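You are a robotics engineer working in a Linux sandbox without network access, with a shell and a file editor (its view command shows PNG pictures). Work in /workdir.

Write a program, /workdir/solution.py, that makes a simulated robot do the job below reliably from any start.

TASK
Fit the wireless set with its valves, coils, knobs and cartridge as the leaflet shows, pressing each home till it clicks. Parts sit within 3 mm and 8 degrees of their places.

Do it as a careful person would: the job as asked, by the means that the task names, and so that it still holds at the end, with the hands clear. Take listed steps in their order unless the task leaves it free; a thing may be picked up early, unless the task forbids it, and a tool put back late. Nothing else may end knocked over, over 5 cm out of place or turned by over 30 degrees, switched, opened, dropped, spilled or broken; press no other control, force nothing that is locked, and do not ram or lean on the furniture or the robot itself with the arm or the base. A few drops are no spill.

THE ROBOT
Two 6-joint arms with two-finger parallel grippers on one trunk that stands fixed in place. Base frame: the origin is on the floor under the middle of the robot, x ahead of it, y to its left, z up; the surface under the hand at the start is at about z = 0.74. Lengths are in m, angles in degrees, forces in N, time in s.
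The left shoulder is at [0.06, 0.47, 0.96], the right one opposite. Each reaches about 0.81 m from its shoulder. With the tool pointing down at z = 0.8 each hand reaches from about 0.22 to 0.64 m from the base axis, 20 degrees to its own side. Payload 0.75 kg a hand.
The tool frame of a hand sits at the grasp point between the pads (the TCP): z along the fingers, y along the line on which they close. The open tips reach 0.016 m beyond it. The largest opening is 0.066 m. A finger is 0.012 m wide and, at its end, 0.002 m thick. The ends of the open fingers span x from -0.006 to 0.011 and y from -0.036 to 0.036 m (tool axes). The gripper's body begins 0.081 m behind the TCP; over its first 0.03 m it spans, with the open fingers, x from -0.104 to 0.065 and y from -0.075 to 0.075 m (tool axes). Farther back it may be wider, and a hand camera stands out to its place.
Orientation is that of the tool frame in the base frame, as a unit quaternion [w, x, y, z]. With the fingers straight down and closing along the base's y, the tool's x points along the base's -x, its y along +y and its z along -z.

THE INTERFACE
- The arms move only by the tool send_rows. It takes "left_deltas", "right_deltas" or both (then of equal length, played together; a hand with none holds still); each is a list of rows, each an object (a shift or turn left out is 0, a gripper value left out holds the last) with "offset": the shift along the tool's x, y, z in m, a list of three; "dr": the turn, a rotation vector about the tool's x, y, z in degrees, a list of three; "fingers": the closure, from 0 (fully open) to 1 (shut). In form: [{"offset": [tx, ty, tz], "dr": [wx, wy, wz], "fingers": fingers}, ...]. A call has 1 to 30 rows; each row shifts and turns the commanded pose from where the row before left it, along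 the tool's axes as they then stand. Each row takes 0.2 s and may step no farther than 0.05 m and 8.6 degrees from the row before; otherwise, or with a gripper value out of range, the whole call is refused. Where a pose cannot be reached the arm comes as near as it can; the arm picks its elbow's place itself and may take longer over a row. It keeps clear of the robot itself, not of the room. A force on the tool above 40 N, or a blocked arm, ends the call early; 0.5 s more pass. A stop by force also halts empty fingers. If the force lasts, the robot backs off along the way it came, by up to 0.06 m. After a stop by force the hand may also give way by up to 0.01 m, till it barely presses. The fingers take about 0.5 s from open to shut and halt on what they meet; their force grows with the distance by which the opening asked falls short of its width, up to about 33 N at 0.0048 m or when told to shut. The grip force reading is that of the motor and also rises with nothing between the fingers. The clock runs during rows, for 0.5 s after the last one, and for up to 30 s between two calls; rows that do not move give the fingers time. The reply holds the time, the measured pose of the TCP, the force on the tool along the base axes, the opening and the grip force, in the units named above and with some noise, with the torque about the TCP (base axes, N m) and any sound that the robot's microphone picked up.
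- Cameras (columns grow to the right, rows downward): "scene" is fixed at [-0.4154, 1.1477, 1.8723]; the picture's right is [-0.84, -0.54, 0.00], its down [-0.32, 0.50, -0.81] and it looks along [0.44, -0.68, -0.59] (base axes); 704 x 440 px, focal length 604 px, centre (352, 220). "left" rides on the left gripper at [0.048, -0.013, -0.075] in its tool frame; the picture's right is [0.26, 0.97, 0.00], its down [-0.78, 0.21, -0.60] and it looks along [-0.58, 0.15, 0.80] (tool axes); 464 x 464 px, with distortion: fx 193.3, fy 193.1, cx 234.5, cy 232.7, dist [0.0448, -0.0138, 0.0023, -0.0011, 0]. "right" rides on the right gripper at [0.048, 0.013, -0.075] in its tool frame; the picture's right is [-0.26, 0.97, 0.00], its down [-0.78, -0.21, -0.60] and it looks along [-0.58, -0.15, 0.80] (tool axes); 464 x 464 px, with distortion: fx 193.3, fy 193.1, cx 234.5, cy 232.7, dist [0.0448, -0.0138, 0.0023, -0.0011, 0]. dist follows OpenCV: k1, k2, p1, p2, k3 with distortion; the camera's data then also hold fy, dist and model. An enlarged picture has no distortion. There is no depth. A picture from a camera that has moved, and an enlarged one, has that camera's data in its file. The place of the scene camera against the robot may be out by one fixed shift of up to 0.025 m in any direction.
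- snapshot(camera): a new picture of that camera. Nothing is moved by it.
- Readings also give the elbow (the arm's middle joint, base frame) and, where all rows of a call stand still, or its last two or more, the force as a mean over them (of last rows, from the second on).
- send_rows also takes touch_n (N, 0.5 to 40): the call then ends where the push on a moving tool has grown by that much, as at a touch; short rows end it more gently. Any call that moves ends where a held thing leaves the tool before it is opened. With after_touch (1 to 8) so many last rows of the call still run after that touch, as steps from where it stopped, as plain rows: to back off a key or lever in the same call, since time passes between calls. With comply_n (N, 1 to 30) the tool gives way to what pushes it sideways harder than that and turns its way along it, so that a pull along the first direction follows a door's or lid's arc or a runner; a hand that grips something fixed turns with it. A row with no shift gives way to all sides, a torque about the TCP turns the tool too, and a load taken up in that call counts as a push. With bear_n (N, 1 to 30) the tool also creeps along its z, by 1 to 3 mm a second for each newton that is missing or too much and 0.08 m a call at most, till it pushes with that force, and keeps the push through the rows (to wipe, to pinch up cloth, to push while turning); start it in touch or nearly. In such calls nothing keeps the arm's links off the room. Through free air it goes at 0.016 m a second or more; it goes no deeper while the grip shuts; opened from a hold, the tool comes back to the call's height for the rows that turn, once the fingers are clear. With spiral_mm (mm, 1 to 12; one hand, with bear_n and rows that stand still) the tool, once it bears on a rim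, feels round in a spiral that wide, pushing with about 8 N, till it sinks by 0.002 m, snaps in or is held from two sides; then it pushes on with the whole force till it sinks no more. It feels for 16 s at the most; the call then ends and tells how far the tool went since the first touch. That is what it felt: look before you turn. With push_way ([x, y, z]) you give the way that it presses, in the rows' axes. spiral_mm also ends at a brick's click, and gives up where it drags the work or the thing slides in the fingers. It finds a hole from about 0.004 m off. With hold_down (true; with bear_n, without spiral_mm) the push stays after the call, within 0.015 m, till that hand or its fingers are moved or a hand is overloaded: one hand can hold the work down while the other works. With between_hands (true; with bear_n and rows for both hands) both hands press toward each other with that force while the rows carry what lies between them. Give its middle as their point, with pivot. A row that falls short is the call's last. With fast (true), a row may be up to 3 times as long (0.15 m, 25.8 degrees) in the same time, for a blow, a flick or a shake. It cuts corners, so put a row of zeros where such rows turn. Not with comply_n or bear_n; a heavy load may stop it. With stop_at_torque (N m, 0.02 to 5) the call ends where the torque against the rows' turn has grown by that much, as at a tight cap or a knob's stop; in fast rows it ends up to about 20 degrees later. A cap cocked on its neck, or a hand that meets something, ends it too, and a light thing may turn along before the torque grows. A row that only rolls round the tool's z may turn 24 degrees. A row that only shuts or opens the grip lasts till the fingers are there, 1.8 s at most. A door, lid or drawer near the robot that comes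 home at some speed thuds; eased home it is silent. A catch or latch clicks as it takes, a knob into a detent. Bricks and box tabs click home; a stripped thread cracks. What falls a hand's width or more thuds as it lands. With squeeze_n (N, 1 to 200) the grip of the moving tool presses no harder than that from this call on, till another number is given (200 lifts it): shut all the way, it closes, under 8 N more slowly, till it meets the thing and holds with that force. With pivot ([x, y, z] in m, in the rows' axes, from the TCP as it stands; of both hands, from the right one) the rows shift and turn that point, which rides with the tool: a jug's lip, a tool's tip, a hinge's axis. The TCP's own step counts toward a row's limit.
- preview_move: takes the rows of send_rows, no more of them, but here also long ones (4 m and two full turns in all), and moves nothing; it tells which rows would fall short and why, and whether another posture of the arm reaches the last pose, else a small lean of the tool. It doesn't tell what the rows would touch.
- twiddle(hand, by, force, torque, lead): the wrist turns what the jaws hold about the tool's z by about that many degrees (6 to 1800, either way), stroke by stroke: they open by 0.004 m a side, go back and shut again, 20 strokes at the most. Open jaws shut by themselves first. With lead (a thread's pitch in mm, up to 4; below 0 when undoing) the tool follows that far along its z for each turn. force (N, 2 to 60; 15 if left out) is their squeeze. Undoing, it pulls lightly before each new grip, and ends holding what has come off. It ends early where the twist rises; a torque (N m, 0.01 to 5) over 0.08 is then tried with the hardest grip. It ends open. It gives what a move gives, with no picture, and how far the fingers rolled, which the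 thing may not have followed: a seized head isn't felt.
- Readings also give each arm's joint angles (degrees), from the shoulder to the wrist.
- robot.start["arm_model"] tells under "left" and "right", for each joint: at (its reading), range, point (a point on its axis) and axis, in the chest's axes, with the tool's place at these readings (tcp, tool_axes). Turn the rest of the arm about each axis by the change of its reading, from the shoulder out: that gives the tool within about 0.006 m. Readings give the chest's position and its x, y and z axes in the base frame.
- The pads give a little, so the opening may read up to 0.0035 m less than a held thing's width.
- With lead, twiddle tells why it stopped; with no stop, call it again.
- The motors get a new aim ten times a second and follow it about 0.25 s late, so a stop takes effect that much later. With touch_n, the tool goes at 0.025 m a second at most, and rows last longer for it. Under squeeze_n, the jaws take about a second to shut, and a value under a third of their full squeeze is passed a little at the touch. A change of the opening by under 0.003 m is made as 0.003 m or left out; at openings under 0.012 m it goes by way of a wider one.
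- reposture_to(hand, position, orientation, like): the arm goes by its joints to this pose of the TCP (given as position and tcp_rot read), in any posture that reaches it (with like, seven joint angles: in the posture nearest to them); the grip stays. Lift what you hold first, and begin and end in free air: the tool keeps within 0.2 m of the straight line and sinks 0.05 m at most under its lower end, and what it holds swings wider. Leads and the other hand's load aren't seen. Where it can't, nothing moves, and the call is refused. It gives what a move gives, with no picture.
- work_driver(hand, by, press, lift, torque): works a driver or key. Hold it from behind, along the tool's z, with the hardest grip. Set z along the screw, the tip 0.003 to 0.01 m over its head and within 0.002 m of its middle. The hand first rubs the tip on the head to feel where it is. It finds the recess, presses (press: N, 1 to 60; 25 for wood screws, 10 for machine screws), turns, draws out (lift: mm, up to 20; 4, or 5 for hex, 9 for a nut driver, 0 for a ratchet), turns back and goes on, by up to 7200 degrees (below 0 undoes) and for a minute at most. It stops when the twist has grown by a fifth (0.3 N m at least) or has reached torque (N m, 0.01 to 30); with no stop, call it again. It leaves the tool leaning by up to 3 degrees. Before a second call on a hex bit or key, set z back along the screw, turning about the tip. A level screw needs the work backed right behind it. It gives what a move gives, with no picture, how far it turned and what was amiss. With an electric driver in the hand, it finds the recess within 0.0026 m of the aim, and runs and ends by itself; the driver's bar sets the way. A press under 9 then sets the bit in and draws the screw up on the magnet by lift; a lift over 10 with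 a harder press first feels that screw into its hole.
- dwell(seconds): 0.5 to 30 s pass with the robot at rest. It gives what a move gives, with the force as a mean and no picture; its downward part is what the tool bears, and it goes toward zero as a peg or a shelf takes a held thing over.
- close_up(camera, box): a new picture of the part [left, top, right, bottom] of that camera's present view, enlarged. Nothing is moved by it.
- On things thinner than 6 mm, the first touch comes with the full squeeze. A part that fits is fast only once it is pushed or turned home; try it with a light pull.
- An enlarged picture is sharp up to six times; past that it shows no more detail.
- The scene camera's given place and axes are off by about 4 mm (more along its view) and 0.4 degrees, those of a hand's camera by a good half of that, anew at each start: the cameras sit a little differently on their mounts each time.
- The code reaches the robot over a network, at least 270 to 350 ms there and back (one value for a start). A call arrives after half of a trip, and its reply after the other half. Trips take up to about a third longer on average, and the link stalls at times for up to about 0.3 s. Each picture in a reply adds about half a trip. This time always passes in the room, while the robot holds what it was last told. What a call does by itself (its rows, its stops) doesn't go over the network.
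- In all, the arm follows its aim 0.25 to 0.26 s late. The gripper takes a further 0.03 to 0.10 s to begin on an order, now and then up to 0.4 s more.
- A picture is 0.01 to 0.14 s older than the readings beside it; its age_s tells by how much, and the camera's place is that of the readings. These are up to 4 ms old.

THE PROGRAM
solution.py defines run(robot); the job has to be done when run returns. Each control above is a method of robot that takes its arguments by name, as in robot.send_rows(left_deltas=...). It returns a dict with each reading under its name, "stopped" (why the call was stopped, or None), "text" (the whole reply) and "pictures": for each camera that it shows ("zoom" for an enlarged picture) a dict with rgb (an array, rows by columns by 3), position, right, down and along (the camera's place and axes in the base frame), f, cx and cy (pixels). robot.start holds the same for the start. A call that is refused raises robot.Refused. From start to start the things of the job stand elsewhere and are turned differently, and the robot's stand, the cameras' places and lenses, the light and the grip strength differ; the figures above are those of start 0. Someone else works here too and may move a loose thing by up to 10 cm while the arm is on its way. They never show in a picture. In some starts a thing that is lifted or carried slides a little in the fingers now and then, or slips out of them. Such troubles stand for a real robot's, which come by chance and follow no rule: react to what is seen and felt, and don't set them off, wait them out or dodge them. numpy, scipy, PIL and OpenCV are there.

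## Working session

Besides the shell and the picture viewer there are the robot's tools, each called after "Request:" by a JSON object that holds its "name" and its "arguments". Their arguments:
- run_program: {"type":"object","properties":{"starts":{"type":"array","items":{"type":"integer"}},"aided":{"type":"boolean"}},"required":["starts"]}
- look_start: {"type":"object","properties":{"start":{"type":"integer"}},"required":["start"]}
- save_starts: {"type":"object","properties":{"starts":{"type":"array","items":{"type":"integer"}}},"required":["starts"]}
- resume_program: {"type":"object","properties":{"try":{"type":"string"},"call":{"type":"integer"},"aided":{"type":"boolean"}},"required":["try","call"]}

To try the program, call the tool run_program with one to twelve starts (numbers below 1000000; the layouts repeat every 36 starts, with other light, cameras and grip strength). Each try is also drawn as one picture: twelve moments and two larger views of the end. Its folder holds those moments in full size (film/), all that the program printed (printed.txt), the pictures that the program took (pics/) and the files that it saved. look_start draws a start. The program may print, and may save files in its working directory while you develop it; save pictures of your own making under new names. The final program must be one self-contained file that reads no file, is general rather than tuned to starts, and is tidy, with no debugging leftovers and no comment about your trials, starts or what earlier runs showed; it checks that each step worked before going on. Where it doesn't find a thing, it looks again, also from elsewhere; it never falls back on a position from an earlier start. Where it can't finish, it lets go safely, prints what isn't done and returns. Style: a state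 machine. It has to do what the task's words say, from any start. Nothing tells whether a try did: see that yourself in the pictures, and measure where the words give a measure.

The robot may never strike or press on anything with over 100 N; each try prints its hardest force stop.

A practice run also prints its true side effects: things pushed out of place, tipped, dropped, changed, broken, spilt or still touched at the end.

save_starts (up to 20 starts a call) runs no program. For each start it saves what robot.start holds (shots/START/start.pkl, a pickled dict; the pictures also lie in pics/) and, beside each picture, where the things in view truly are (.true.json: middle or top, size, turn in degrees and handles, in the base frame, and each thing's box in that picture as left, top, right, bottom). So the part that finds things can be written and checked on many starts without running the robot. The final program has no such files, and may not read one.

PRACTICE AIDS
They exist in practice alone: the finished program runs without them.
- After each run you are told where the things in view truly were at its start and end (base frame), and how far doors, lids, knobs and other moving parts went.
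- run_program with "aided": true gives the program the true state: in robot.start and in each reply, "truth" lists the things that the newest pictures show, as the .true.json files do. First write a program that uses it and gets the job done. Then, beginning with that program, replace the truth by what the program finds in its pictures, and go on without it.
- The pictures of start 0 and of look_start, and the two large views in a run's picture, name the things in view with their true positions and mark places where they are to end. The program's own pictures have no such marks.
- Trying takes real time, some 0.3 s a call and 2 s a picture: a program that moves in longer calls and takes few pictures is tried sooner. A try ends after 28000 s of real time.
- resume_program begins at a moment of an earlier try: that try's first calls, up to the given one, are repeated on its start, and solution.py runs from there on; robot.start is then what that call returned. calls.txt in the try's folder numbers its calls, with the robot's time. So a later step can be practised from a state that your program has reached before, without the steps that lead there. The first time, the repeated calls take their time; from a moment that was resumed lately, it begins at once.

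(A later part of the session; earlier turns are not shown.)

```bash
cd /workdir && sed -n 196,322p runs/053_start70/trace.txt | cut -c1-170; grep -n "calib " runs/053_start70/trace.txt | head -16 | cut -c1-190
```

```text
MOVE knob left 1.6 [509.1 395.7 753.1] 
STATE approach t=167
   arrived [-2.6  3.2 -0.6]
  measure 107 coil block [506.5 334.6 752.1] merit 0.09 
  measure 108 coil block [559.9 284.  754.3] merit 0.09 known
  measure 109 valve block [555.2 310.7 753.6] merit 0.19 
  measure 110 cartridge rest [613.8 357.3 742.4] merit 0.01 
  measure 111 knob [507.3 398.7 751.4] merit 0.78 known
  measure 112 knob [507.4 398.7 751.6] merit 0.83 known
  planner 3
   grip left 1.8 opening 48 tilt 49 True
STATE grasp t=182
  measure 113 knob [507.3 399.  751.2] merit 0.78 known
at grip [-0.4  0.2 -0.1 -7.5  0.4 -6.2] [-3.4  2.3  3.2]
width 29.8 30.5
held 114 [ 0.   1.1  2.6 -7.   4.  -6.4] merit 0.35
STATE carry t=201
   seat cost 0.8
   arrived [-0.8  3.4 -8. ]
held 115 [-1.7 -0.7  4.2  1.3 -2.4 -1.2] merit 0.41
STATE enter t=209
   set 116 [ 0.4  0.5  2.  -0.1  0.1  0.2] 0.86 372
held 118 [ 2.9  2.3 -5.8  2.9  3.6  4.9] merit 0.42
   off 117 [-6.1 -0.8 45.   0.1  2.2 -5.8] sup 0.43 force [-8.8 10.8  0.6]
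   set tracked 119 [-0.  -0.4  0.2  0.   0.1 -0.1] 0.85 345
held 121 [ 0.1 -0.1 -0.1  0.3  0.  -0.2] merit 0.40
   off 120 [-1.2  2.1 29.1 -0.5 -0.2  0.4] sup 0.43 force [-1.5  4.   1.9]
   h 12 [-1.5 -3.2  1.4] [-10.1  10.4   1.8]
   h 8 [0.4 0.  0.5] [ 3.2 -3.7  0. ]
   set tracked 122 [-0.1 -0.3 -0.  -0.1  0.  -0. ] 0.81 313
held 124 [-2.  -0.   4.2 -7.7 -2.3 -3.7] merit 0.39
   off 123 [ 4.5  5.4 21.8  1.7 -1.6 -6.9] sup 0.42 force [ 3.2 -3.7  0. ]
   h 5 [ 2.   3.4 -7.7] [  9.6 -10.8  -4.3]
   h 2 [-1.1 -1.1  1.3] [-2.   0.7 -4.3]
   h -1 [-1.1 -2.6  2.7] [ 5.5 -8.6 -2.3]
   set tracked 125 [-0.1  0.4 -0.2  0.2 -0.  -0. ] 0.68 189
held 127 [-0.2  0.1  0.5  8.6  0.   6.9] merit 0.42
   off 126 [ 1.5 -2.7 11.4  1.6 -0.3 -2.9] sup 0.45 force [ 0.5 -0.3  2. ]
   ENTRY knob 1 [-2.3 -2.  -2.6] aside [-9.6  3.2] [-9.6  3.2] bias [0. 0. 0.]
STATE press t=230
      press 7 [ 0.2 -0.2 -0.2] [-2.8  2.7  6.5] [ 0.1 -0.1  0.1]
      press 10 [ 0.2 -0.1 -0.3] [ 2.6 -3.   9.2] [-0.  -0.2  0.3]
      press 13 [ 0.3 -0.1 -0.3] [ 3.9 -5.1 11.7] [ 0.  -0.3 -0. ]
      press 16 [-0.2  0.3 -0.5] [ 0.1 -0.7 14.2] [ 0.  -0.1  0.2]
      press 19 [-0.1  0.3 -0.5] [ 4.5 -5.9 17. ] [ 0.1 -0.1  0.4]
      press 22 [-0.1  0.4 -0.7] [-0.2 -1.7 19.2] [0.2 0.1 0.5]
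      press 25 [-0.1  0.5 -0.8] [ 2.4 -3.4 22.4] [0.1 0.1 0.4]
   set tracked 128 [ 0.2 -0.2 -0.  -0.1 -0.  -0. ] 0.70 186
held 130 [-0.1 -0.   0.2  0.1 -0.2  0.3] merit 0.40
   off 129 [ 0.9 -2.3 11.3  2.2 -0.1 -3.3] sup 0.45 force [ 2.  -2.2  0.3]
   PRESSED height 11.3 tilt 2.2 slid 0.2 False
      press 7 [-0.  -0.2 -0.4] [ 1.8 -3.4  6.8] [ 0.1 -0.2  0.1]
      press 10 [ 0.  -0.1 -0.4] [ 1.4 -1.   9.2] [ 0.1 -0.2  0.2]
      press 13 [-0.3  0.2 -0.4] [ 1.4 -2.5 11.6] [ 0.2 -0.1  0.2]
      press 16 [-0.4  0.3 -0.5] [ 4.7 -6.2 14.6] [-0.  -0.2  0.5]
      press 19 [-0.4  0.4 -0.7] [-0.2 -0.4 16.7] [ 0.3 -0.   0.3]
      press 22 [-0.4  0.5 -0.9] [ 4.4 -6.3 21.1] [ 0.  -0.1  0.2]
      press 25 [-0.4  0.5 -0.9] [ 2.1 -2.6 22.5] [ 0.1 -0.1  0.5]
      press 28 [-0.8  0.8 -1.3] [-2.9  1.9 25.8] [0.2 0.1 0.3]
   set tracked 131 [ 0.  -0.1  0.1  0.  -0.1 -0.1] 0.67 175
held 133 [ 0.7 -0.7 -1.3 -8.4  1.2 -6.5] merit 0.36
   off 132 [-0.4 -4.6 11.4  1.5  0.8  7. ] sup 0.44 force [ 0.6 -0.1  0.3]
   PRESSED height 11.4 tilt 1.7 slid 1.5 False
      press 7 [-0.2  0.2 -0.9] [-0.4  1.3  6.2] [-0.1 -0.   0.5]
      press 10 [-0.1  0.2 -1. ] [-4.2  3.9 10.4] [-0.  -0.   0.2]
      press 13 [-0.   0.2 -1.1] [ 1.  -1.1 12.2] [ 0.  -0.1  0.7]
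      press 16 [-0.1  0.3 -1.1] [ 4.7 -6.2 14.6] [ 0.2 -0.1  0.4]
      press 19 [-0.2  0.4 -1.1] [-1.4  1.5 17.4] [ 0.2 -0.   0.4]
      press 22 [-0.2  0.4 -1.2] [ 2.2 -3.5 20.9] [ 0.2 -0.   0.3]
      press 25 [-0.3  0.5 -1.3] [-2.6  2.7 22.6] [-0.   0.   0.2]
      press 28 [-0.3  0.6 -1.5] [-1.4 -0.1 25.6] [-0.1  0.1  0.3]
   set tracked 134 [ 0.   0.9 -0.9  0.2  0.1  0.1] 0.66 175
held 136 [-0.   0.1  0.2 -0.1 -0.2 -0.2] merit 0.32
   off 135 [-0.4 -4.1 11.4  2.   0.8  7. ] sup 0.40 force [-2.1  4.   0.9]
   PRESSED height 11.4 tilt 2.1 slid 1.3 False
STATE let_go t=291
   set tracked 137 [-0.5 -0.5  0.3 -0.2 -0.   0. ] 0.88 193
   CHECK knob 138 [ -4.3  -3.6  13.4   3.6  -0.6 -65.2] merit 0.21 clicked False
STATE plan t=294
STATE push_home t=294
   arrived [-0.9 -4.5 -4.3]
   set 139 [ 1.  -1.6  0.2 -0.4 -0.1 -0.1] 0.84 197
   CHECK knob 140 [ -5.    0.3  13.2  -2.7  -4.3 -63.8] merit 0.18 clicked False
      press 7 [ -1.7  -2.  -10.6] [-10.1  -9.4   0.4] [ 0.5  1.5 -0.2]
      press 10 [ -0.6  -0.4 -17.7] [-7.  -5.8  5.1] [ 0.2  1.3 -0.1]
      press 13 [  1.    0.8 -18.3] [ 1.4  1.5 14.4] [ 0.1  0.7 -0.1]
      press 16 [  1.1   0.9 -18.3] [-1.3 -0.4 17.5] [ 0.1  0.6 -0.1]
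      press 19 [  1.1   0.9 -18.3] [-6.6 -5.3 18. ] [ 0.   0.5 -0. ]
      press 22 [  1.1   0.9 -18.4] [-7.  -5.6 20.7] [ 0.1  0.6 -0.1]
      press 25 [  1.2   0.8 -18.5] [ 3.9  3.7 26. ] [ 0.   0.4 -0.1]
      press 28 [  1.2   0.9 -18.5] [ 2.2  2.5 27.3] [-0.1  0.4 -0. ]
      press 31 [  1.1   0.8 -18.5] [-3.4 -2.9 28.7] [-0.   0.4 -0.1]
   PUSHED height -5.0 False
   set tracked 141 [ 0.   0.2 -0.3  0.1  0.1 -0. ] 0.73 186
   CHECK knob 142 [ -3.7  -3.5   8.9   3.3  -1.  -62.4] merit 0.04 clicked False
STATE plan t=339
STATE push_home t=339
   arrived [-0.5  0.5  5.5]
   set 143 [ 0.6 -1.2 -0.   0.1 -0.  -0.1] 0.89 208
   CHECK knob 144 [-0.   0.  10.  -0.1 -0.1 -9.5] merit 0.04 clicked False
      press 7 [-1.3 -0.8 -9.7] [-8.9 -7.7  0.2] [0.2 1.2 0. ]
      press 10 [ -0.6  -0.4 -18.5] [0.6 1.3 6.2] [ 0.2  1.2 -0. ]
      press 13 [  0.    1.  -18.8] [-2.4 -1.7 15.2] [ 0.1  0.8 -0.2]
      press 16 [  0.1   1.  -18.8] [-8.5 -6.7 16.9] [ 0.1  0.7 -0.2]
      press 19 [  0.1   1.2 -18.8] [-0.9 -0.1 20.2] [-0.   0.6 -0.1]
      press 22 [  0.1   1.2 -18.9] [-1.8 -0.2 23.7] [-0.   0.6 -0.2]
      press 25 [ -0.    1.1 -18.9] [-8.5 -7.1 23.6] [ 0.2  0.6 -0.3]
      press 28 [  0.1   1.1 -19. ] [-2.2 -1.4 29.1] [ 0.1  0.6 -0.2]
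      press 31 [  0.1   1.1 -19. ] [-7.1 -5.3 30.6] [ 0.1  0.6 -0.2]
   PUSHED height -4.2 False
   set tracked 145 [ 0.1  0.4 -0.2  0.   0.1  0. ] 0.76 197
   CHECK knob 146 [ -2.2  -8.    8.2   7.4   2.8 -42.6] merit 0.05 clicked False
STATE plan t=375
STATE push_home t=375
   arrived [-0.3  1.3  5.7]
   set 147 [ 1.2 -1.4  0.3 -0.3 -0.2 -0. ] 0.82 195
   CHECK knob 148 [ -2.5  -8.3   9.8   7.4   3.  -52.5] merit 0.07 clicked False
      press 7 [ -2.   -2.  -14.6] [-10.5  -9.1   0.4] [ 0.5  1.8 -0.1]
      press 10 [ -0.8  -0.3 -20.5] [-4.3 -3.3 10.2] [ 0.4  1.4 -0.2]
   PUSHED height -8.7 False
   set tracked 149 [-0.4  0.2 -0.3 -0.   0.4  0. ] 0.77 182
   CHECK knob 150 [ 0.   0.1  2.8 -0.2  0.2 -8.2] merit 0.02 clicked False
STATE plan t=399
STATE search t=399
   arrived [ 2.3  0.6 -0. ]
  calib 151 right 0.76 650 [ 1.1 -0.4  1.8  0.1  0.  -0.1] [-0.9 -0.2  0.   2.5  0.7 -0.4  0.6  0.5  2.   0.1 -0.  -0. ]
  measure 153 valve block [539.9 242.8 751.7] merit 0.31 
4:  calib 0 left 0.89 1021 0 [ 0.   0.   0.   2.6  0.  -0.  -0.  -0.   0.  -0.   0.   0. ]
23:  calib 16 left 0.92 1012 [-1.7  7.7 -0.9  1.  -0.4  0.2] [ 0.   0.3 -0.4  2.5  0.2 -1.9  1.  -0.4 -0.2  0.  -0.  -0. ]
33:  calib 23 left 0.96 453 [ 0.  -0.9  4.5 -1.3 -0.  -0.2] [ 0.  -0.   0.1  2.7  0.2 -2.2  1.  -0.9 -0.3  0.1  0.  -0. ]
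41:  calib 28 left 0.89 462 [ 0.4 -0.7  1.4 -0.3 -0.  -0. ] [ 0.  -0.1  0.3  2.7  0.1 -2.2  1.  -0.9 -0.3  0.1  0.  -0. ]
52:  calib 36 right 0.85 811 [ 7.6 -7.5  4.5 -0.1 -2.7 -0.7] [-1.1 -0.1  0.1  2.6  0.7 -0.6 -0.1  0.3  0.1  0.   0.  -0. ]
65:  calib 46 right 0.84 971 [-1.  -0.6 -0.5 -0.1  0.1  0.2] [-1.1 -0.  -0.1  2.6  0.8 -0.5 -0.1  0.3  0.3  0.  -0.  -0. ]
114:  calib 74 right 0.91 1194 [ 1.  -1.5 -1.  -0.4 -0.1  0.1] [-1.  -0.3  0.3  2.6  0.5 -0.3  0.2  0.3  0.4  0.  -0.1 -0. ]
118:  calib 76 right 0.81 1057 [ 1.8 -0.2  0.7 -0.3  0.2 -0.1] [-1.  -0.1 -0.1  2.6  0.7 -0.5  0.7  0.7  1.7  0.  -0.  -0. ]
321:  calib 151 right 0.76 650 [ 1.1 -0.4  1.8  0.1  0.  -0.1] [-0.9 -0.2  0.   2.5  0.7 -0.4  0.6  0.5  2.   0.1 -0.  -0. ]
329:  calib 157 left 0.88 838 [ 1.7 -0.3  0.5  0.4 -0.4  0.3] [-0.9 -0.1  0.2  2.7  0.3 -2.2  1.6 -1.5 -1.1 -0.  -0.1 -0.1]
337:  calib 163 right 0.70 582 [ 0.4 -0.7  0.4 -0.2 -0.2 -0.2] [-0.9 -0.2  0.   2.5  0.7 -0.5  0.5  0.5  2.1  0.1  0.  -0. ]
412:  calib 204 left 0.94 976 [ 0.4 -0.3  0.1 -0.8 -0.1 -0.1] [-0.9  0.1 -0.   2.7  0.4 -2.2  1.6 -0.9 -1.2 -0.  -0.1 -0.1]
421:  calib 211 right 0.66 647 [ 1.6 -0.1 -0.2  0.4  0.  -0.1] [-0.9  0.1 -0.3  2.5  0.8 -0.5  0.6  1.2  1.7  0.1 -0.  -0. ]
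429:  calib 217 left 0.80 994 [ 1.5  0.6  0.1  0.2 -0.2  0.2] [-0.9  0.   0.1  2.7  0.3 -2.3  1.7 -0.7 -1.3  0.  -0.1 -0.2]
468:  calib 248 left 0.91 867 [-0.3  1.5 -0.8  0.5  0.   0.1] [-0.9 -0.   0.2  2.7  0.3 -2.3  1.7 -0.6 -1.2  0.  -0.2 -0.2]
497:  calib 271 right 0.93 631 [-0.2 -1.4 -1.6 -0.7  0.1 -0.1] [-0.9 -0.  -0.2  2.5  0.8 -0.5  0.7  0.6  1.6  0.  -0.  -0. ]
```

```bash
cd /workdir && cat show.py; ./show.py 4 053_start70:115,116,125,126,129,130,137,138,139,140,141,142
```

```text
#!/usr/bin/env python3
# show.py cols run:n,n,n run:n ...   (raw views, or overlay where there is one with prefix o)
import sys,pickle,glob,cv2,numpy as np
ims=[];lab=[]
for a in sys.argv[2:]:
    run,ns=a.split(':');L=pickle.load(open(f'/workdir/runs/{run}/views.pkl','rb'))
    for n in ns.split(','):
        o=glob.glob(f'/workdir/runs/{run}/o{int(n):03d}_*.jpg')
        im=cv2.imread(o[0])[...,::-1] if o else cv2.imdecode(L[int(n)]['jpg'],1)
        ims.append(cv2.resize(np.ascontiguousarray(im),(400,400),interpolation=cv2.INTER_AREA));lab.append(run.split('_')[1][5:]+':'+n)
cols=int(sys.argv[1]);W=np.zeros((400*((len(ims)+cols-1)//cols),400*cols,3),'u1')
for k,i in enumerate(ims):
    cv2.putText(i,lab[k],(4,16),0,.55,(255,255,0),1,cv2.LINE_AA);W[400*(k//cols):400*(k//cols)+400,400*(k%cols):400*(k%cols)+400]=i
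cv2.imwrite('/workdir/v/m.png',W[...,::-1])
```

View /workdir/v/m.png

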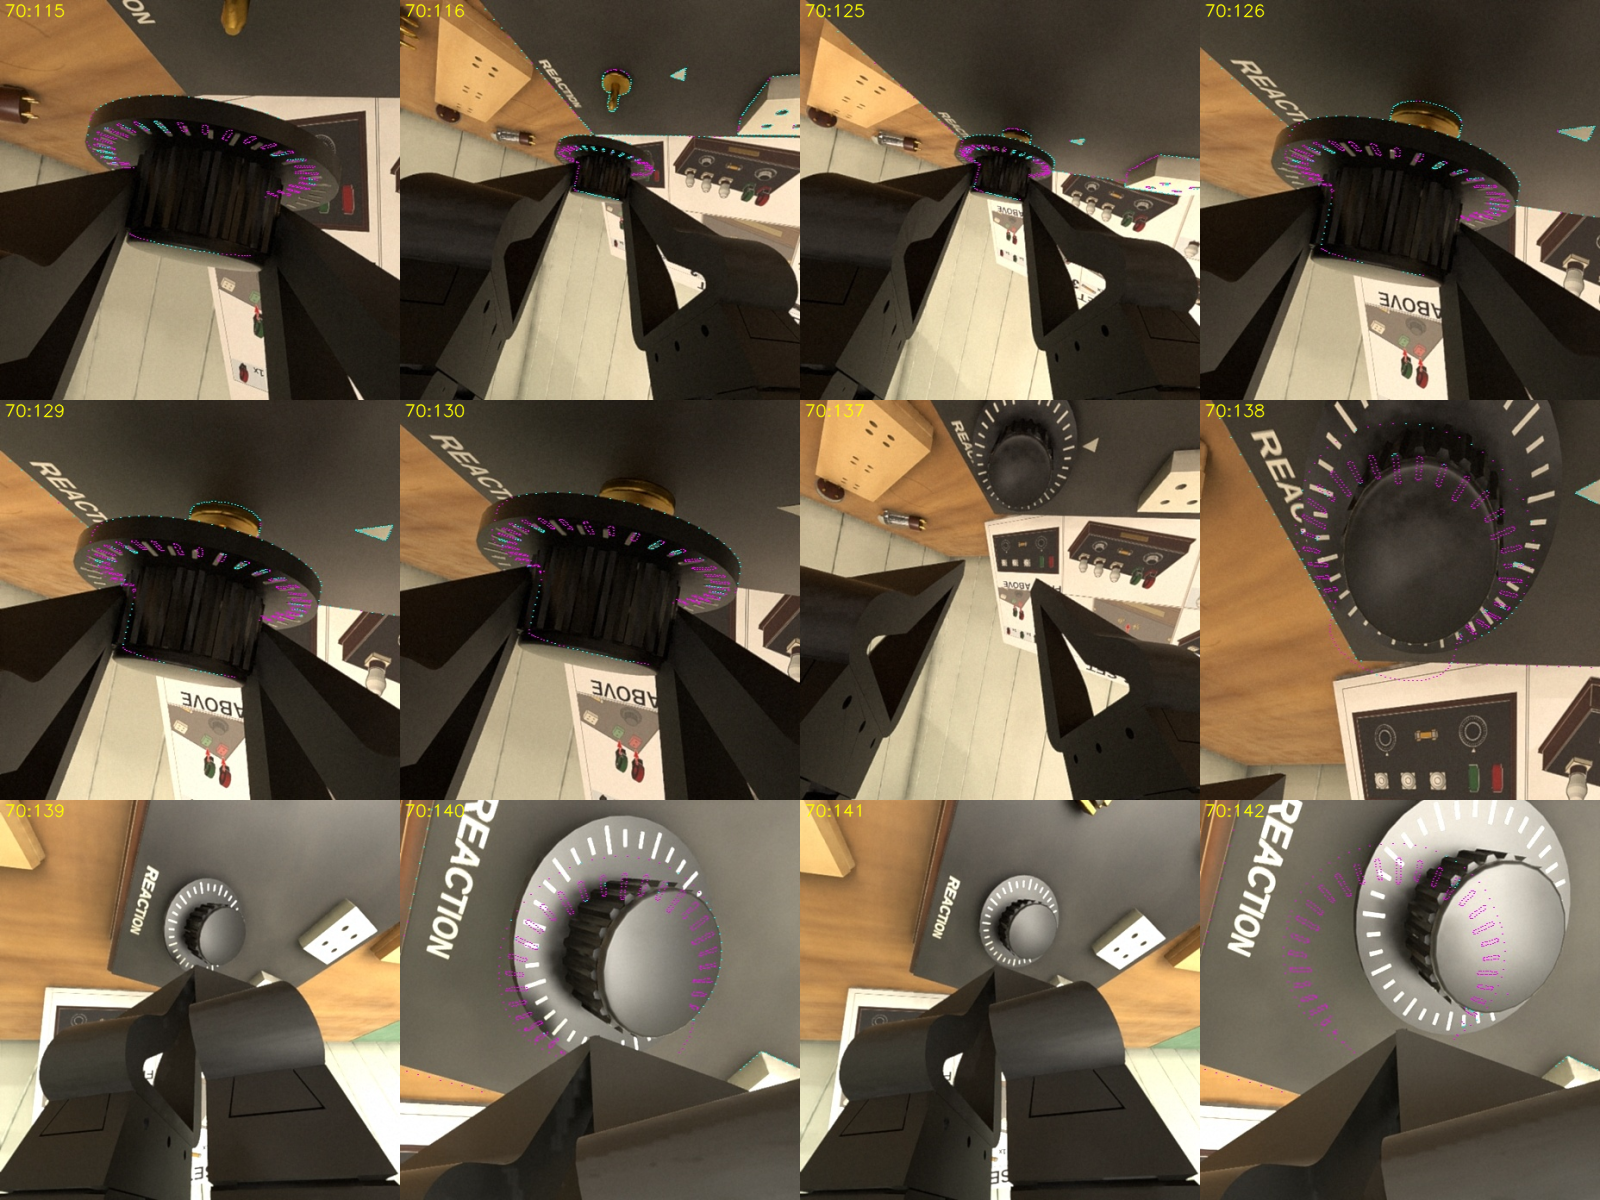

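```bash
cd /workdir && cat src/e_find.py; grep -n "def knob_kind" -A32 src/c_models.py; grep -n "class Kind" -A62 src/c_models.py
```

```text
# ---------------------------------------------------------------- finding things in pictures

def colour_score(view, kind, poses, hidden):
    """How well the kind's probes show their colours at these poses, and the share of each group that is in sight."""
    score, sight = 1.0, []
    for names, points in kind.probes:
        values = view.read_off(np.where(hidden, np.nan, view.likeness(names)), apply(poses, points))
        seen = np.isfinite(values).mean(-1)
        score = score * (np.nan_to_num(values).mean(-1) + 0.5 * (1 - seen))
        sight.append(seen)
    return score ** (1 / len(kind.probes)), np.array(sight)


def candidates(view, kind, hidden, area):
    """Poses within the area (x0, x1, y0, y1) at which the colours suggest such a thing on the table, best first."""
    names, points = kind.probes[0]
    rests = kind.resting(kind.headings @ kind.lying[0])
    keys = apply(rests, points.mean(0))
    grid = np.stack(np.meshgrid(np.arange(*area[:2], kind.pitch), np.arange(*area[2:], kind.pitch), [0]), -1)[:, :, 0]
    key_colour = np.nan_to_num(view.read_off(view.likeness(names) * ~hidden, grid + keys[:, 2].mean() * UP))
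    seeds = grid[ndimage.uniform_filter(key_colour, int(25 * MM / kind.pitch) | 1) > 0.18]
    seeds = seeds[::1 + len(seeds) * len(rests) // 150000]
    poses = moved(rests, seeds[:, None] - keys * (1, 1, 0)).reshape(-1, 4, 4)
    scores = [colour_score(view, kind, batch, hidden) for batch in batches(poses, 10000)]
    score = np.concatenate([score * (sight.min(0) > 0.3) for score, sight in scores])
    good = np.flatnonzero(score > kind.least)
    poses, found = poses[good[np.argsort(-score[good])]], []
    while len(poses) and len(found) <= kind.count:
        found.append(poses[0])
        poses = poses[norm(apply(poses, kind.middle) - apply(poses[0], kind.middle)) > 0.35 * kind.size]
    return found


def odd_spots(view, kind, known, hidden):
    """Rays along which the part's telling colour shows although nothing known has it there, best first."""
    expected, tell = view.render(known), kind.tell_colour
    colour, *spread = CLASSES[tell]
    alike = norm((hue(expected) - hue(colour)) / spread) < 2.2
    layer = view.likeness(tell) * ~view.spread(alike & np.any(expected != WOOD, -1), 2)
    if kind is KNOB:
        layer = np.maximum(layer, 3 * view.likeness("marks") * ~view.spread(np.any(expected != PANEL, -1), 2))
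    width = {KNOB: 16, VALVE: 5, CARTRIDGE: 3}.get(kind, 12)
    layer = cv2.GaussianBlur((layer * ~hidden).astype(np.float32), (0, 0), width)
    rows, columns = np.nonzero((layer == ndimage.maximum_filter(layer, 25)) & (layer > 0.15))
    return unit(view.rays(np.c_[columns, rows][np.argsort(-layer[rows, columns])]))


def match_any_way(view, kind, ray, floor, others):
    """The best fit of a part whose telling point is seen along this ray, however it rests on a floor of that height."""
    eye, fits = view.T[:3, 3], []
    shifts = box(*[np.linspace(-9, 9, 11) * kind.size / 70] * 2, (0,))
    for turned, tilt in ((kind.steady, 3), (kind.askew, 12)):
        rough = []
        for T in kind.resting(turned, floor):
            tell = apply(T, kind.tell)
            distance = (tell[2] - eye[2]) / ray[2]
            T = moved(T, eye + distance * ray - tell)
            edges = Edges(view, kind.shape, T, others, spacing=5)
            edges.thin_out(120)
            if len(edges.points) > 12:
                blur = float(np.clip(np.round(1 * MM * view.f / distance), 1, 8))
                scores = np.average(edges.agreement(edges.pixels(moved(T, shifts)), blur), 1, edges.weights)
                rough.append((scores.max(), moved(T, shifts[scores.argmax()])))
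        fits += [match([view], kind, T, (5, 5, 3 + tilt / 2, tilt, tilt, 9), others, pose(p=apply(T, kind.tell)))
                 for _, T in sorted(rough, key=lambda pair: -pair[0])[:4]]
        if max(map(merit, fits), default=0) > 0.7:
            break
    return max(fits, key=merit, default=None)


def level_frame(kind, T):
    """Upright axes at the thing's middle, with x along its own z axis if that lies flat."""
    along = T[:3, 2] if abs(T[2, 2]) < 0.8 else T[:3, 0]
    return pose(rot(2, heading(along)), apply(T, kind.middle))


def merit(fit, enough=60):
    return fit.support * min(fit.count / enough, 1)


def match(views, kind, guess, spread, others, frame=None, spun=True):
    """A kind's pose in views taken from one place; spread is the doubt of the guess along and about frame."""
    frame, spread = level_frame(kind, guess) if frame is None else frame, np.array(spread) * np.repeat([MM, DEG], 3)
    start = seek(views[0], kind.shape, guess, spread, others, frame)[0]
    fit = Fit(views, kind.shape, guess, spread, others, 0.3 * spread[:3].max(), frame, start)
    if spun and len(kind.spins) > 1 and fit.support_of(kind.marks)[0] < 0.6:
        outlines = [Edges(views[-1], kind.shape, fit.T @ spin, others, only=kind.marks) for spin in kind.spins]
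        blur = 1.4 if kind in (KNOB, VALVE) else 3.0
        scores = [np.sum(e.agreement(e.pixels(fit.T @ spin), blur) - 0.3) if len(e.points) > 3 else 0
                  for e, spin in zip(outlines, kind.spins)]
        spin = kind.spins[np.argmax(scores - norm(to_step(kind.spins)[:, 3:]))]
        guess, fit.T = guess @ spin, fit.T @ spin
    return Fit(views, kind.shape, guess, spread, others, 0.15 * spread[:3].max(), frame, fit.T)


def match_seated(views, kind, place, others):
    """The pose of a part that stands upright in its seat, at whatever height."""
    heights = np.arange(-1 * MM, kind.travel + 1 * MM, 0.4 * MM)
    spins = kind.spins if kind is KNOB else np.eye(4)[None]
    poses = place @ moved(spins[:, None], heights[:, None] * UP).reshape(-1, 4, 4)
    edges, best = Edges(views[-1], kind.shape, moved(place, 2 * MM * UP), others), 0
    if len(edges.points) > 3:
        best = np.average(edges.agreement(edges.pixels(poses), 1.4), 1, edges.weights).argmax()
    return Fit(views, kind.shape, poses[best], np.repeat([0.5 * MM, 3 * MM, 2 * DEG], (2, 1, 3)), others, 1.2 * MM)
132:class Kind:
133-    """What one kind of thing looks like and how much room it takes.
134-
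135-    probes are groups of points with the colours that they should show, the most telling group first;
136-    least is the score that they have to reach; enough is how many samples of its outline make a full match.
137-    lying are the turns in which it usually lies, apart from its heading; pitch is the step of the search for it.
138-    """
139-
140-    def __init__(self, name, shape, bulk, probes, headings,
141-                 count=1, lying=np.eye(3), pitch=8 * MM, least=0.6, enough=60):
142-        self.name, self.shape, self.bulk, self.count = name, shape, bulk, count
143-        self.pitch, self.least, self.enough = pitch, least, enough
144-        self.probes = [(names, np.asarray(points, float) * MM) for names, points in probes]
145-        self.lying, self.headings = np.reshape(lying, (-1, 3, 3)), turns(2, headings)
146-        self.envelope = Shape([(shape.corners / MM, BLACK, 0)])
147-        self.middle, self.size = shape.middle, 2 * shape.radius
148-        self.spins = np.eye(4)[None]
149-
150-    def resting(self, R, floor=TABLE_Z):
151-        """Poses with these turns that touch the floor, with the middle over the origin."""
152-        lowest = (R[..., 2, :] @ self.shape.corners.T).min(-1)
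153-        return pose(R, np.concatenate([-(R @ self.middle)[..., :2], (floor - lowest)[..., None]], -1))
154-
155-
156-class Part(Kind):
157-    """A kind that goes into the set.
158-
159-    seats: its places (mm), entered straight down over the length travel, with the height tip of the part first.
160-    catch: how far aside it may land and still go in; mouth: how deep it sinks before the seat resists.
161-    axis: the one that has to keep its direction; push_width: the opening for pushing it home from above.
162-    symmetry: the turns that leave it the same; spins: those that only the solids marks tell apart.
163-    steady, askew: the turns in which it may come to rest after a fall, on a flat or on an edge of something.
164-    tell: the point that then gives it away, its usual height, and the colour there.
165-    grips: (turn of the tool, held point, its depth along the fingers, the width there, cost at the seat).
166-    balls: cover it while it is carried.
167-    handle: (point, height of the fingertips over it, their push, whether it rolls) for drawing it along the table.
168-    """
169-
170-    def __init__(self, *basics, seats, travel, symmetry, steady, askew, tell, grips, balls, handle,
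171-                 spins=np.eye(4)[None], marks=slice(0, 0), tip=0, push_width=0, catch=1.5, mouth=0, axis=2, **options):
172-        super().__init__(*basics, pitch=4 * MM, **options)
173-        self.seats, self.travel, self.catch, self.axis = pose(p=np.array(seats) * MM), travel * MM, catch * MM, axis
174-        self.tip, self.top, self.push_width = tip * MM * UP, self.shape.corners[:, 2].max() * UP, push_width * MM
175-        self.symmetry, self.spins, self.marks, self.steady, self.askew = pose(symmetry), spins, marks, steady, askew
176-        self.tell, self.tell_height, self.tell_colour = np.array(tell[0]) * MM, tell[1] * MM, tell[2]
177-        self.balls, self.handle, self.mouth = np.array(balls, float) * MM, handle, mouth * MM
178-        R, point, depth, width, cost = (np.array(column, float) for column in zip(*grips))
179-        self.grips = self.symmetry[:, None] @ pose(R, (point - R[..., 2] * depth[:, None]) * MM)
180-        self.widths, self.costs = width * MM, cost
181-        slants = np.arccos(R[np.isfinite(cost), axis, 2])
182-        self.slants = slants.min() - 9 * DEG, slants.max() + 7 * DEG
183-
184-
185-def leaning(lean, R=np.eye(3)):
186-    return R @ rot(1, -lean * DEG) @ DOWN
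187-
188-
189-def carrying(R=np.eye(3)):
190-    """Turns of the tool over a part that lies on its side, with the camera at either end."""
191-    return [leaning(lean, R) @ rot(2, half_turn) for lean in range(45, 136, 15) for half_turn in (0, np.pi)]
192-
193-
194-def block_kind(name, length, breadth, height, face, places=(), pins=()):
```

```bash
cd /workdir && ./show.py 4 053_start70:151,156,157,162,163,173,255,283; cat devlib.py; cat oddtest.py | cut -c1-220
```

```text
import sys,pickle,glob,json
sys.path.insert(0,'/workdir/src')
import numpy as np
np.set_printoptions(precision=3,suppress=True,linewidth=170)
for _f in sorted(glob.glob('/workdir/src/[a-h]_*.py')): exec(compile(open(_f).read(),_f,'exec'))
def draw(view,shape,T,others=(),scale=2,im=None):
    if im is None: im=cv2.resize(view.rgb,None,fx=scale,fy=scale,interpolation=cv2.INTER_CUBIC)
    e=Edges(view,shape,T,others)
    if len(e.points)<2: return im
    at,sure=e.search(T,2.5);p=e.pixels(T)
    for a,b,s in zip(p,at,sure):
        ok=s>.3 and np.linalg.norm(a-b)<1.5
        x,y=((a+.5)*scale).astype(int)
        im[max(y-1,0):y+1,max(x-1,0):x+1]=(0,255,255) if ok else (255,0,255)
    return im
def tile(ims,cols,out='/workdir/v/m.png',labels=None):
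    h=max(i.shape[0] for i in ims);w=max(i.shape[1] for i in ims);W=np.zeros((h*((len(ims)+cols-1)//cols),w*cols,3),'u1')
    for k,i in enumerate(ims):
        i=np.ascontiguousarray(i)
        if labels: cv2.putText(i,str(labels[k]),(4,16),0,.5,(255,255,0),1,cv2.LINE_AA)
        W[h*(k//cols):h*(k//cols)+i.shape[0],w*(k%cols):w*(k%cols)+i.shape[1]]=i
    cv2.imwrite(out,W[...,::-1])
def log(run): return pickle.load(open(f'/workdir/runs/{run}/log.pkl','rb'))
def tool_pose(r,s): return pose(Rotation.from_quat(np.roll(r[s+'_tcp_rot'],-1)).as_matrix(),r[s+'_position'])
def truth(n):
    th=[]
    for f in sorted(glob.glob(f'/workdir/shots/{n%36}/pics/*.true.json')):
        for t in json.load(open(f))['things']:
            if not any(t['name']==u['name'] and np.allclose(t['centre'],u['centre'],atol=.003) for u in th): th.append(t)
    return th
def views(run):
    n=int(run.split('start')[1])
    class Rb: start=pickle.load(open(f'/workdir/shots/{n%36}/start.pkl','rb'))
    arms={s:Arm(Rb,s) for s in('left','right')};V=[]
    for k,d in enumerate(pickle.load(open(f'/workdir/runs/{run}/views.pkl','rb'))):
        v=View(dict(rgb=cv2.imdecode(d['jpg'],1),f=d['f'],cx=d['centre'][0]+.5,cy=d['centre'][1]+.5,right=[1,0,0],down=[0,1,0],along=[0,0,1],position=[0,0,0]))
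        v.T,v.arm,v.read,v.width,v.d,v.n=d['T'],arms[d['side']],d['read'],d['width'],d,k;V.append(v)
    return list(arms.values()),V
def hand(v): return (gripper_shape(v.width),v.T@inverse(v.arm.nominal_mount@from_step(v.d['errors'][6:])))
def replay(run,k):
    D=pickle.load(open(f'/workdir/runs/{run}/plans.pkl','rb'))[k];n=int(run.split('start')[1]);KN={k.name:k for k in KINDS}
    class Rb: start=pickle.load(open(f'/workdir/shots/{n%36}/start.pkl','rb'))
    arms=[Arm(Rb,s) for s in('left','right')];sc=Scene(arms);sc.bounds=D['bounds'];sc.calibration.places=[D['place']]
    for a,(e,r,m) in zip(arms,D['arms']): a.errors,a.read,a.mishaps=e,r,m
    for name,T,s in D['things']:
        t=Thing(KN[name]);t.fix(lambda:np.eye(4),T);sc.things.append(t)
        if s is not None: t.seat=sc.seats[s];t.seat.thing=t
    for s,h in zip(sc.seats,D['home']): s.clicked=h
    return arms,sc,Planner(sc,arms,[sc.things[i] for i in D['pick']],[sc.seats[i] for i in D['seats']])
def shift(x=0.0,y=0.0,z=0.0): return pose(p=(x,y,z))
View.project=lambda self,points: self.pixels(apply(inverse(self.T), points))
from devlib import *
import time,builtins
TR={3:dict(valve=[(546,-529,757),(340,-287,758),(560,-91,761)],red=[(451,82,823)],green=[(483,-91,826)],knob=[(411,3,823),(273,154,751)],cartridge=[(415,-76,812)]),
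13:dict(valve=[(570,-62,758),(372,59,824),(279,-443,757)],red=[(350,-75,825)],green=[(490,168,763)],knob=[(467,-13,817),(574,67,759)],cartridge=[(320,-176,812)]),
22:dict(valve=[(406,-65,829),(184,-47,758),(605,-220,758)],red=[(503,50,764)],green=[(347,-29,821)],knob=[(321,-163,817),(560,-29,829)],cartridge=[(591,-161,812)]),
30:dict(valve=[(450,-199,824),(555,-306,758),(482,-121,834)],red=[(490,45,827)],green=[(486,-47,827)],knob=[(431,11,817),(359,-46,817)],cartridge=[(487,-229,821)])}
import devlib
IM=[];LB=[]
def run1(n):
    D=pickle.load(open(f'runs/034_start{n}/odd.pkl','rb'));arms,V=views(f'034_start{n}');sc=Scene(arms);sc.calibration.places=[D['place']];sc.bounds=D['bounds'];out=[];ims=[];lab=[]
    for name,T in D['things']:
        k=[k for k in KINDS if k.name==name][0]
        if k not in PARTS: t=Thing(k);t.fix(lambda:np.eye(4),T);sc.things.append(t)
    base=list(sc.things)
    for d in D['views'][:4]:
        v=V[d['n']];v.T=d['T'];arm=v.arm;arm.errors=d['errors'];big=cv2.imdecode(d['big'],1)
        def look(at,size):
            spot=apply(inverse(v.T),at);half=np.clip(193*size/2/spot[2],39,232);mid=np.clip(232+193*spot[:2]/spot[2],half,464-half);x0,y0=(mid-half)*4;s=464/(half*8)
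            im=cv2.warpAffine(cv2.GaussianBlur(big,(0,0),max(.3,.35/s)),np.array([[s,0,-x0*s],[0,s,-y0*s]]),(464,464),flags=cv2.INTER_LINEAR)
            z=View(dict(rgb=im,f=d['f']*s,cx=(d['centre'][0]-x0)*s+.5,cy=(d['centre'][1]-y0)*s+.5,right=[1,0,0],down=[0,1,0],along=[0,0,1],position=[0,0,0]));z.T,z.arm,z.read,z.width,z.n=v.T,arm,v.read,v.width,v.n;return
        arm.look=look
        for kind in PARTS:
            if KS and kind.name[0] not in KS: continue
            sc.things=list(base);tr=np.array(TR[n][kind.name.split()[0]])*MM;res=[]
            def overlay(name,z,pairs): res.append((z,pairs[0]))
            M=[];devlib.overlay=overlay;devlib.say=lambda *a:M.append(a);sc.lacks=lambda k:True;t0=time.time();sc.find_strays(v,kind)
            vis=[i for i,p in enumerate(tr) if v.holds(v.project(p),12) and not sc.hidden(v,[])[tuple(v.project(p).astype(int)[::-1])] and norm(p-v.T[:3,3])<.4];s=''
            for a,(z,(sh,T,oth)) in zip([a for a in M if a[-1]],res):
                e=norm(tr-apply(T,kind.middle))/MM;m=float(a[-1].split()[-1]);ok=e.min()<16
                if ok or m>.35: s+=' %s%d:%.2f'%('#%d e'%e.argmin() if ok else 'FALSE e',e.min(),m)
                if ok or m>.4 or norm(tr-a[3]*MM).min()<.04: ims.append(cv2.resize(draw(z,sh,T,oth,1),(232,232),interpolation=cv2.INTER_AREA));lab.append('%d/%d %.2f e%d'%(n,v.n,m,e.min()))
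            if vis or s: out.append('%d/%d %s vis%s n%d%s'%(n,v.n,kind.name[:4],vis,len(M),s))
    return out,ims,lab
KS=sys.argv[1] if len(sys.argv)>1 else ''
if __name__=='__main__':
    from multiprocessing import Pool
    R=Pool(2).map(run1,list(TR));print(' | '.join(l for r in R for l in r[0]));tile([i for r in R for i in r[1]][:48],8,labels=[i for r in R for i in r[2]])
```

View /workdir/v/m.png

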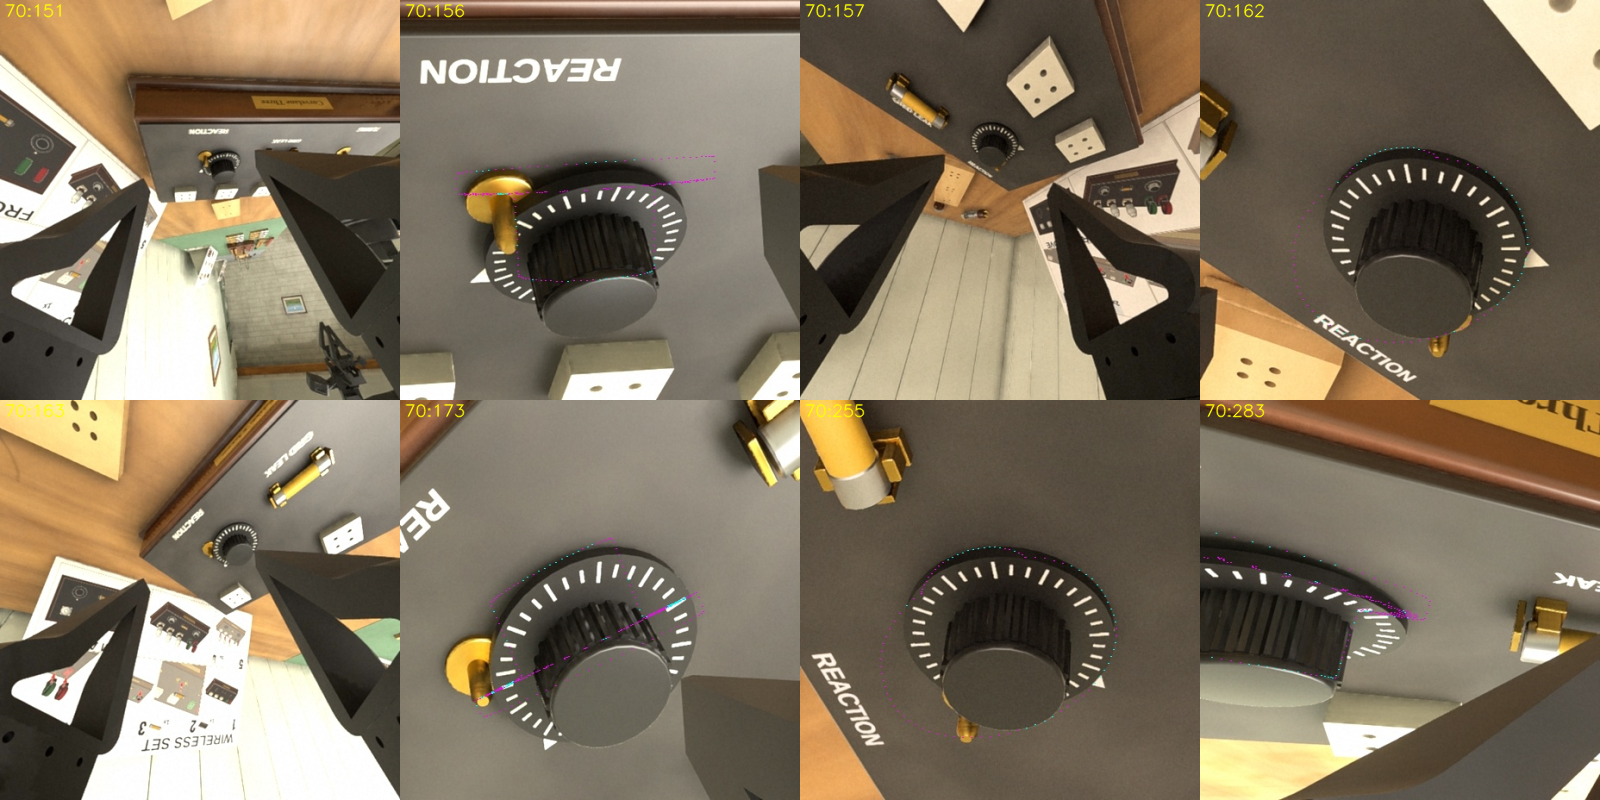

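```bash
cd /workdir && sed -n 215,302p src/c_models.py; grep -n "^def seek" -A32 src/b_shapes.py
```

```text
        bulk=[drum(26.8, (-9, 9), (0, 41.5), 0), slab((-8, 8), (-16, 16), (-8, 16))],
        probes=[(colour_class, lathe([(20, 0)], (0, 41.5), 12, 0)), ("grey", box((-3,), (-10, 0, 10), (4, 10))),
                ("wood pine", lathe([(37, 0)], (0, 41.5), 10, 0)[:5])],
        headings=range(0, 360, 12), lying=flat,
        seats=[(*COIL_SOCKETS[name], SOCKET_Z)], travel=11.3, tip=-11.3, symmetry=turns(2, (0, 180)),
        spins=pose(turns(0, range(0, 360, 4)), ring * MM) @ pose(p=-ring * MM), marks=slice(0, 3),
        steady=combined(all_round(30), [flat, turns(0, 74.5)]),
        askew=combined(all_round(18), turns(1, (25, 58)), all_round(6), flat), tell=(ring, 12, colour_class),
        grips=seating + across_ring + by_wall + by_plug + by_faces, handle=(ring * MM, 3.5 * MM, 2, False),
        balls=[(0, y, z, 12) for y, z in ((-8, 0), (8, 0), (-14, 30), (14, 30), (-14, 52), (14, 52))])


RADIO = Kind(
    "set", set_shape(),
    bulk=[slab((-190, 190), (-105, 105), (0, 8)), slab((-184, 184), (-99, 99), (0, PANEL_Z)),
          slab((-163, -92), (26, 64), (0, SOCKET_Z))]
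    + [slab((x - 18, x + 18), (y - 18, y + 18), (0, SOCKET_Z)) for x, y in VALVE_SOCKETS]
    + [drum(3, (0, 84), at) for at in SPINDLES] + [slab(x, (-55, -35), (0, 77)) for x in ((-26, -15), (15, 26))],
    probes=[("red", box((-157, -147), (33, 45, 57), (SOCKET_Z,))),
            ("green", box((-108, -98), (33, 45, 57), (SOCKET_Z,))),
            ("white", box((-30, -10, 45, 65, 120, 140), (38, 62), (SOCKET_Z,))),
            ("grey", box((-160, -65, 17, 92, 163), (-70, 5, 80), (PANEL_Z,)))],
    headings=range(0, 360, 3), pitch=6 * MM)

LEAFLET = Kind(
    "leaflet", leaflet_shape(),
    bulk=[(pose(rot(1, 28 * DEG), np.array([141, 0, 95]) * MM), np.array([80, 212, 150]) * MM, 0.0)],
    probes=[("grey brown", np.vstack([on_leaflet((35, 63, 93), (-68, -100, -150, -185)),
                                      on_leaflet((55, 66), (-25, 0, 35, 60))])),
            ("white", np.vstack([on_leaflet((15,), range(-190, 200, 40)),
                                 on_leaflet((113,), (-180, -130, -70, -40, 90)),
                                 on_leaflet((150, 228), (120, 150, 185)), on_leaflet((35, 90), (-50, -203))])),
            ("grey brown", np.vstack([on_leaflet((188,), (120, 150, 180)), on_leaflet((160, 205), (20, 55, 85))]))],
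    headings=range(-18, 19, 3))

BLOCKS = [block_kind("coil block", 150, 80, 25, 25, (-35, 35), COIL_PINS),
          block_kind("valve block", 210, 70, 25, 25, (-75, 0, 75), VALVE_PINS),
          block_kind("cartridge rest", 50, 30, 12, 7)]

CARTRIDGE = Part(
    "cartridge", cartridge_shape(),
    bulk=[drum(6, (-23, 23), axis=0)],
    probes=[("yellow", box((-10, -5, 0, 5, 10), (-1.5, 1.5), (0,))), ("grey white", box((-18, 18), (-1, 1), (1,))),
            ("wood pine", box((-18, 0, 18), (-14, 14), (0,)))],
    headings=range(0, 180, 10),
    seats=[(*CLIPS, 76)], travel=6.3, push_width=4, catch=1.1, axis=0,
    symmetry=combined(turns(2, (0, 180)), turns(0, range(0, 360, 15))),
    steady=np.vstack([tilted([0], 36), tilted([90], 1)]), askew=tilted([20, 50], 24), tell=((0, 0, 0), 8, "yellow"),
    grips=[(leaning(lean), (0, 0, 0), 12.5, 11, abs(lean + 15) / 40) for lean in (-25, -15, 0, 15, 25)]
    + [(leaning(lean), (0, 0, 0), 14, 11, np.inf) for lean in (-35, 40)]
    + [(leaning(lean), (0, 0, 0), 10, 11, np.inf) for lean in (-60, 60)],
    balls=[(x, 0, 0, 6) for x in (-18, 0, 18)], handle=(np.zeros(3), 5.5 * MM, 4, True))

KNOB = Part(
    "knob", knob_shape(), count=2,
    bulk=[drum(28, (0, 4)), drum(15.5, (0, 23))],
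    probes=[("grey white", np.vstack([lathe([(r, 4)], sides=r // 2) for r in (10, 20)])),
            ("wood pine", lathe([(37, 2)], sides=14))],
    headings=[0],
    seats=[(*at, 69) for at in SPINDLES], travel=14,
    symmetry=all_round(24), spins=pose(turns(2, range(-14, 15, 2))), marks=slice(2, 38),
    steady=np.vstack([tilted([0, 180], 1), tilted([124], 24)]), askew=tilted([20, 45, 80, 155], 12),
    tell=((0, 0, 8), 10, "grey"),
    grips=[(leaning(lean), (0, 0, 14 + min(abs(lean), 20) / 9), 9, 30.5, ((lean - 10) / 35) ** 2)
           for lean in range(-20, 51, 10)]
    + [(leaning(lean), (0, 0, 17), 11, 30.5, np.inf) for lean in range(-45, 56, 10)]
    + [(leaning(side * lean), (0, 0, 2), 9, 56, np.inf) for lean in range(70, 151, 20) for side in (-1, 1)],
    balls=[(*point[:2], 4, 7) for point in lathe([(22, 0)], sides=8)], handle=(11.5 * MM * UP, 11.5 * MM, 5, False))

VALVE = Part(
    "valve", valve_shape(), count=3,
    bulk=[drum(10, (-12, 0)), drum(15, (0, 84)), drum(19, (42, 64))],
    probes=[("brown", box((0,), (-7, 0, 7), (5, 10, 16))), ("grey white", box((0,), (-6, 6), (32, 43, 54, 65, 76))),
            ("wood pine", box((8,), (-31, 31), (5, 30, 55, 80)))],
    headings=range(0, 360, 10), lying=combined(turns(1, 86), turns(2, (0, 30, 60))),
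    seats=[(*at, SOCKET_Z) for at in VALVE_SOCKETS], travel=11.3, tip=-11.3, push_width=8, catch=1.8, mouth=2.1,
    symmetry=all_round(4), spins=pose(turns(2, range(-48, 45, 6))), marks=slice(0, 4),
    steady=np.vstack([tilted([0], 1), tilted([86], 36)]), askew=tilted([35, 62, 110], 24),
    tell=((0, 0, 11), 17, "brown"),
    grips=[(leaning(lean, turns(2, spin)), (0, 0, 53), 6, 38, ((lean - 50) / 22) ** 2)
           for lean in (40, 50, 60, 70) for spin in range(0, 90, 10)]
    + [(R, (0, 0, z), 8, width, np.inf) for z, width in ((53, 38), (12, 30), (32, 31))
       for spin in range(0, 90, 15) for R in carrying(turns(2, spin))],
    balls=[(0, 0, -3, 11), (0, 0, 12, 16), (0, 0, 50, 19), (0, 0, 73, 15)], handle=(53 * MM * UP, 19 * MM, 3, True))

STEPS = [[CARTRIDGE], [KNOB], [coil_kind("red coil", RED, "red"), coil_kind("green coil", GREEN, "green")], [VALVE]]
PARTS = [kind for step in STEPS for kind in step]
KINDS = [RADIO, LEAFLET] + BLOCKS + PARTS
297:def seek(view, shape, guess, spread, others, frame):
298-    """The pose near the guess at which the outline agrees best, by a random search that narrows step by step."""
299-    random, local, best = np.random.default_rng(0), inverse(frame) @ guess, np.zeros((1, 6))
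300-    edges, score = Edges(view, shape, guess, others, spacing=3), np.zeros(1)
301-    edges.thin_out(160)
302-    if len(edges.points) < 8:
303-        return guess, 0.0
304-    for scale, count in ((1, 2000), (0.5, 1000), (0.3, 700), (0.17, 500), (0.1, 500)):
305-        trials = best[random.integers(len(best), size=count)] + random.normal(size=(count, 6)) * spread * scale
306-        pixels = edges.pixels(frame @ from_step(trials) @ local)
307-        blur = float(np.clip(np.round(0.25 * scale * max(spread[:3]) * edges.pixels_per_metre), 1, 8))
308-        score = np.average(edges.agreement(pixels, blur), 1, edges.weights) - 0.004 * norm(trials / spread) ** 2
309-        best = trials[np.argsort(-score)[:int(25 * scale) + 2]]
310-    return frame @ from_step(best[0]) @ local, float(score.max())
```

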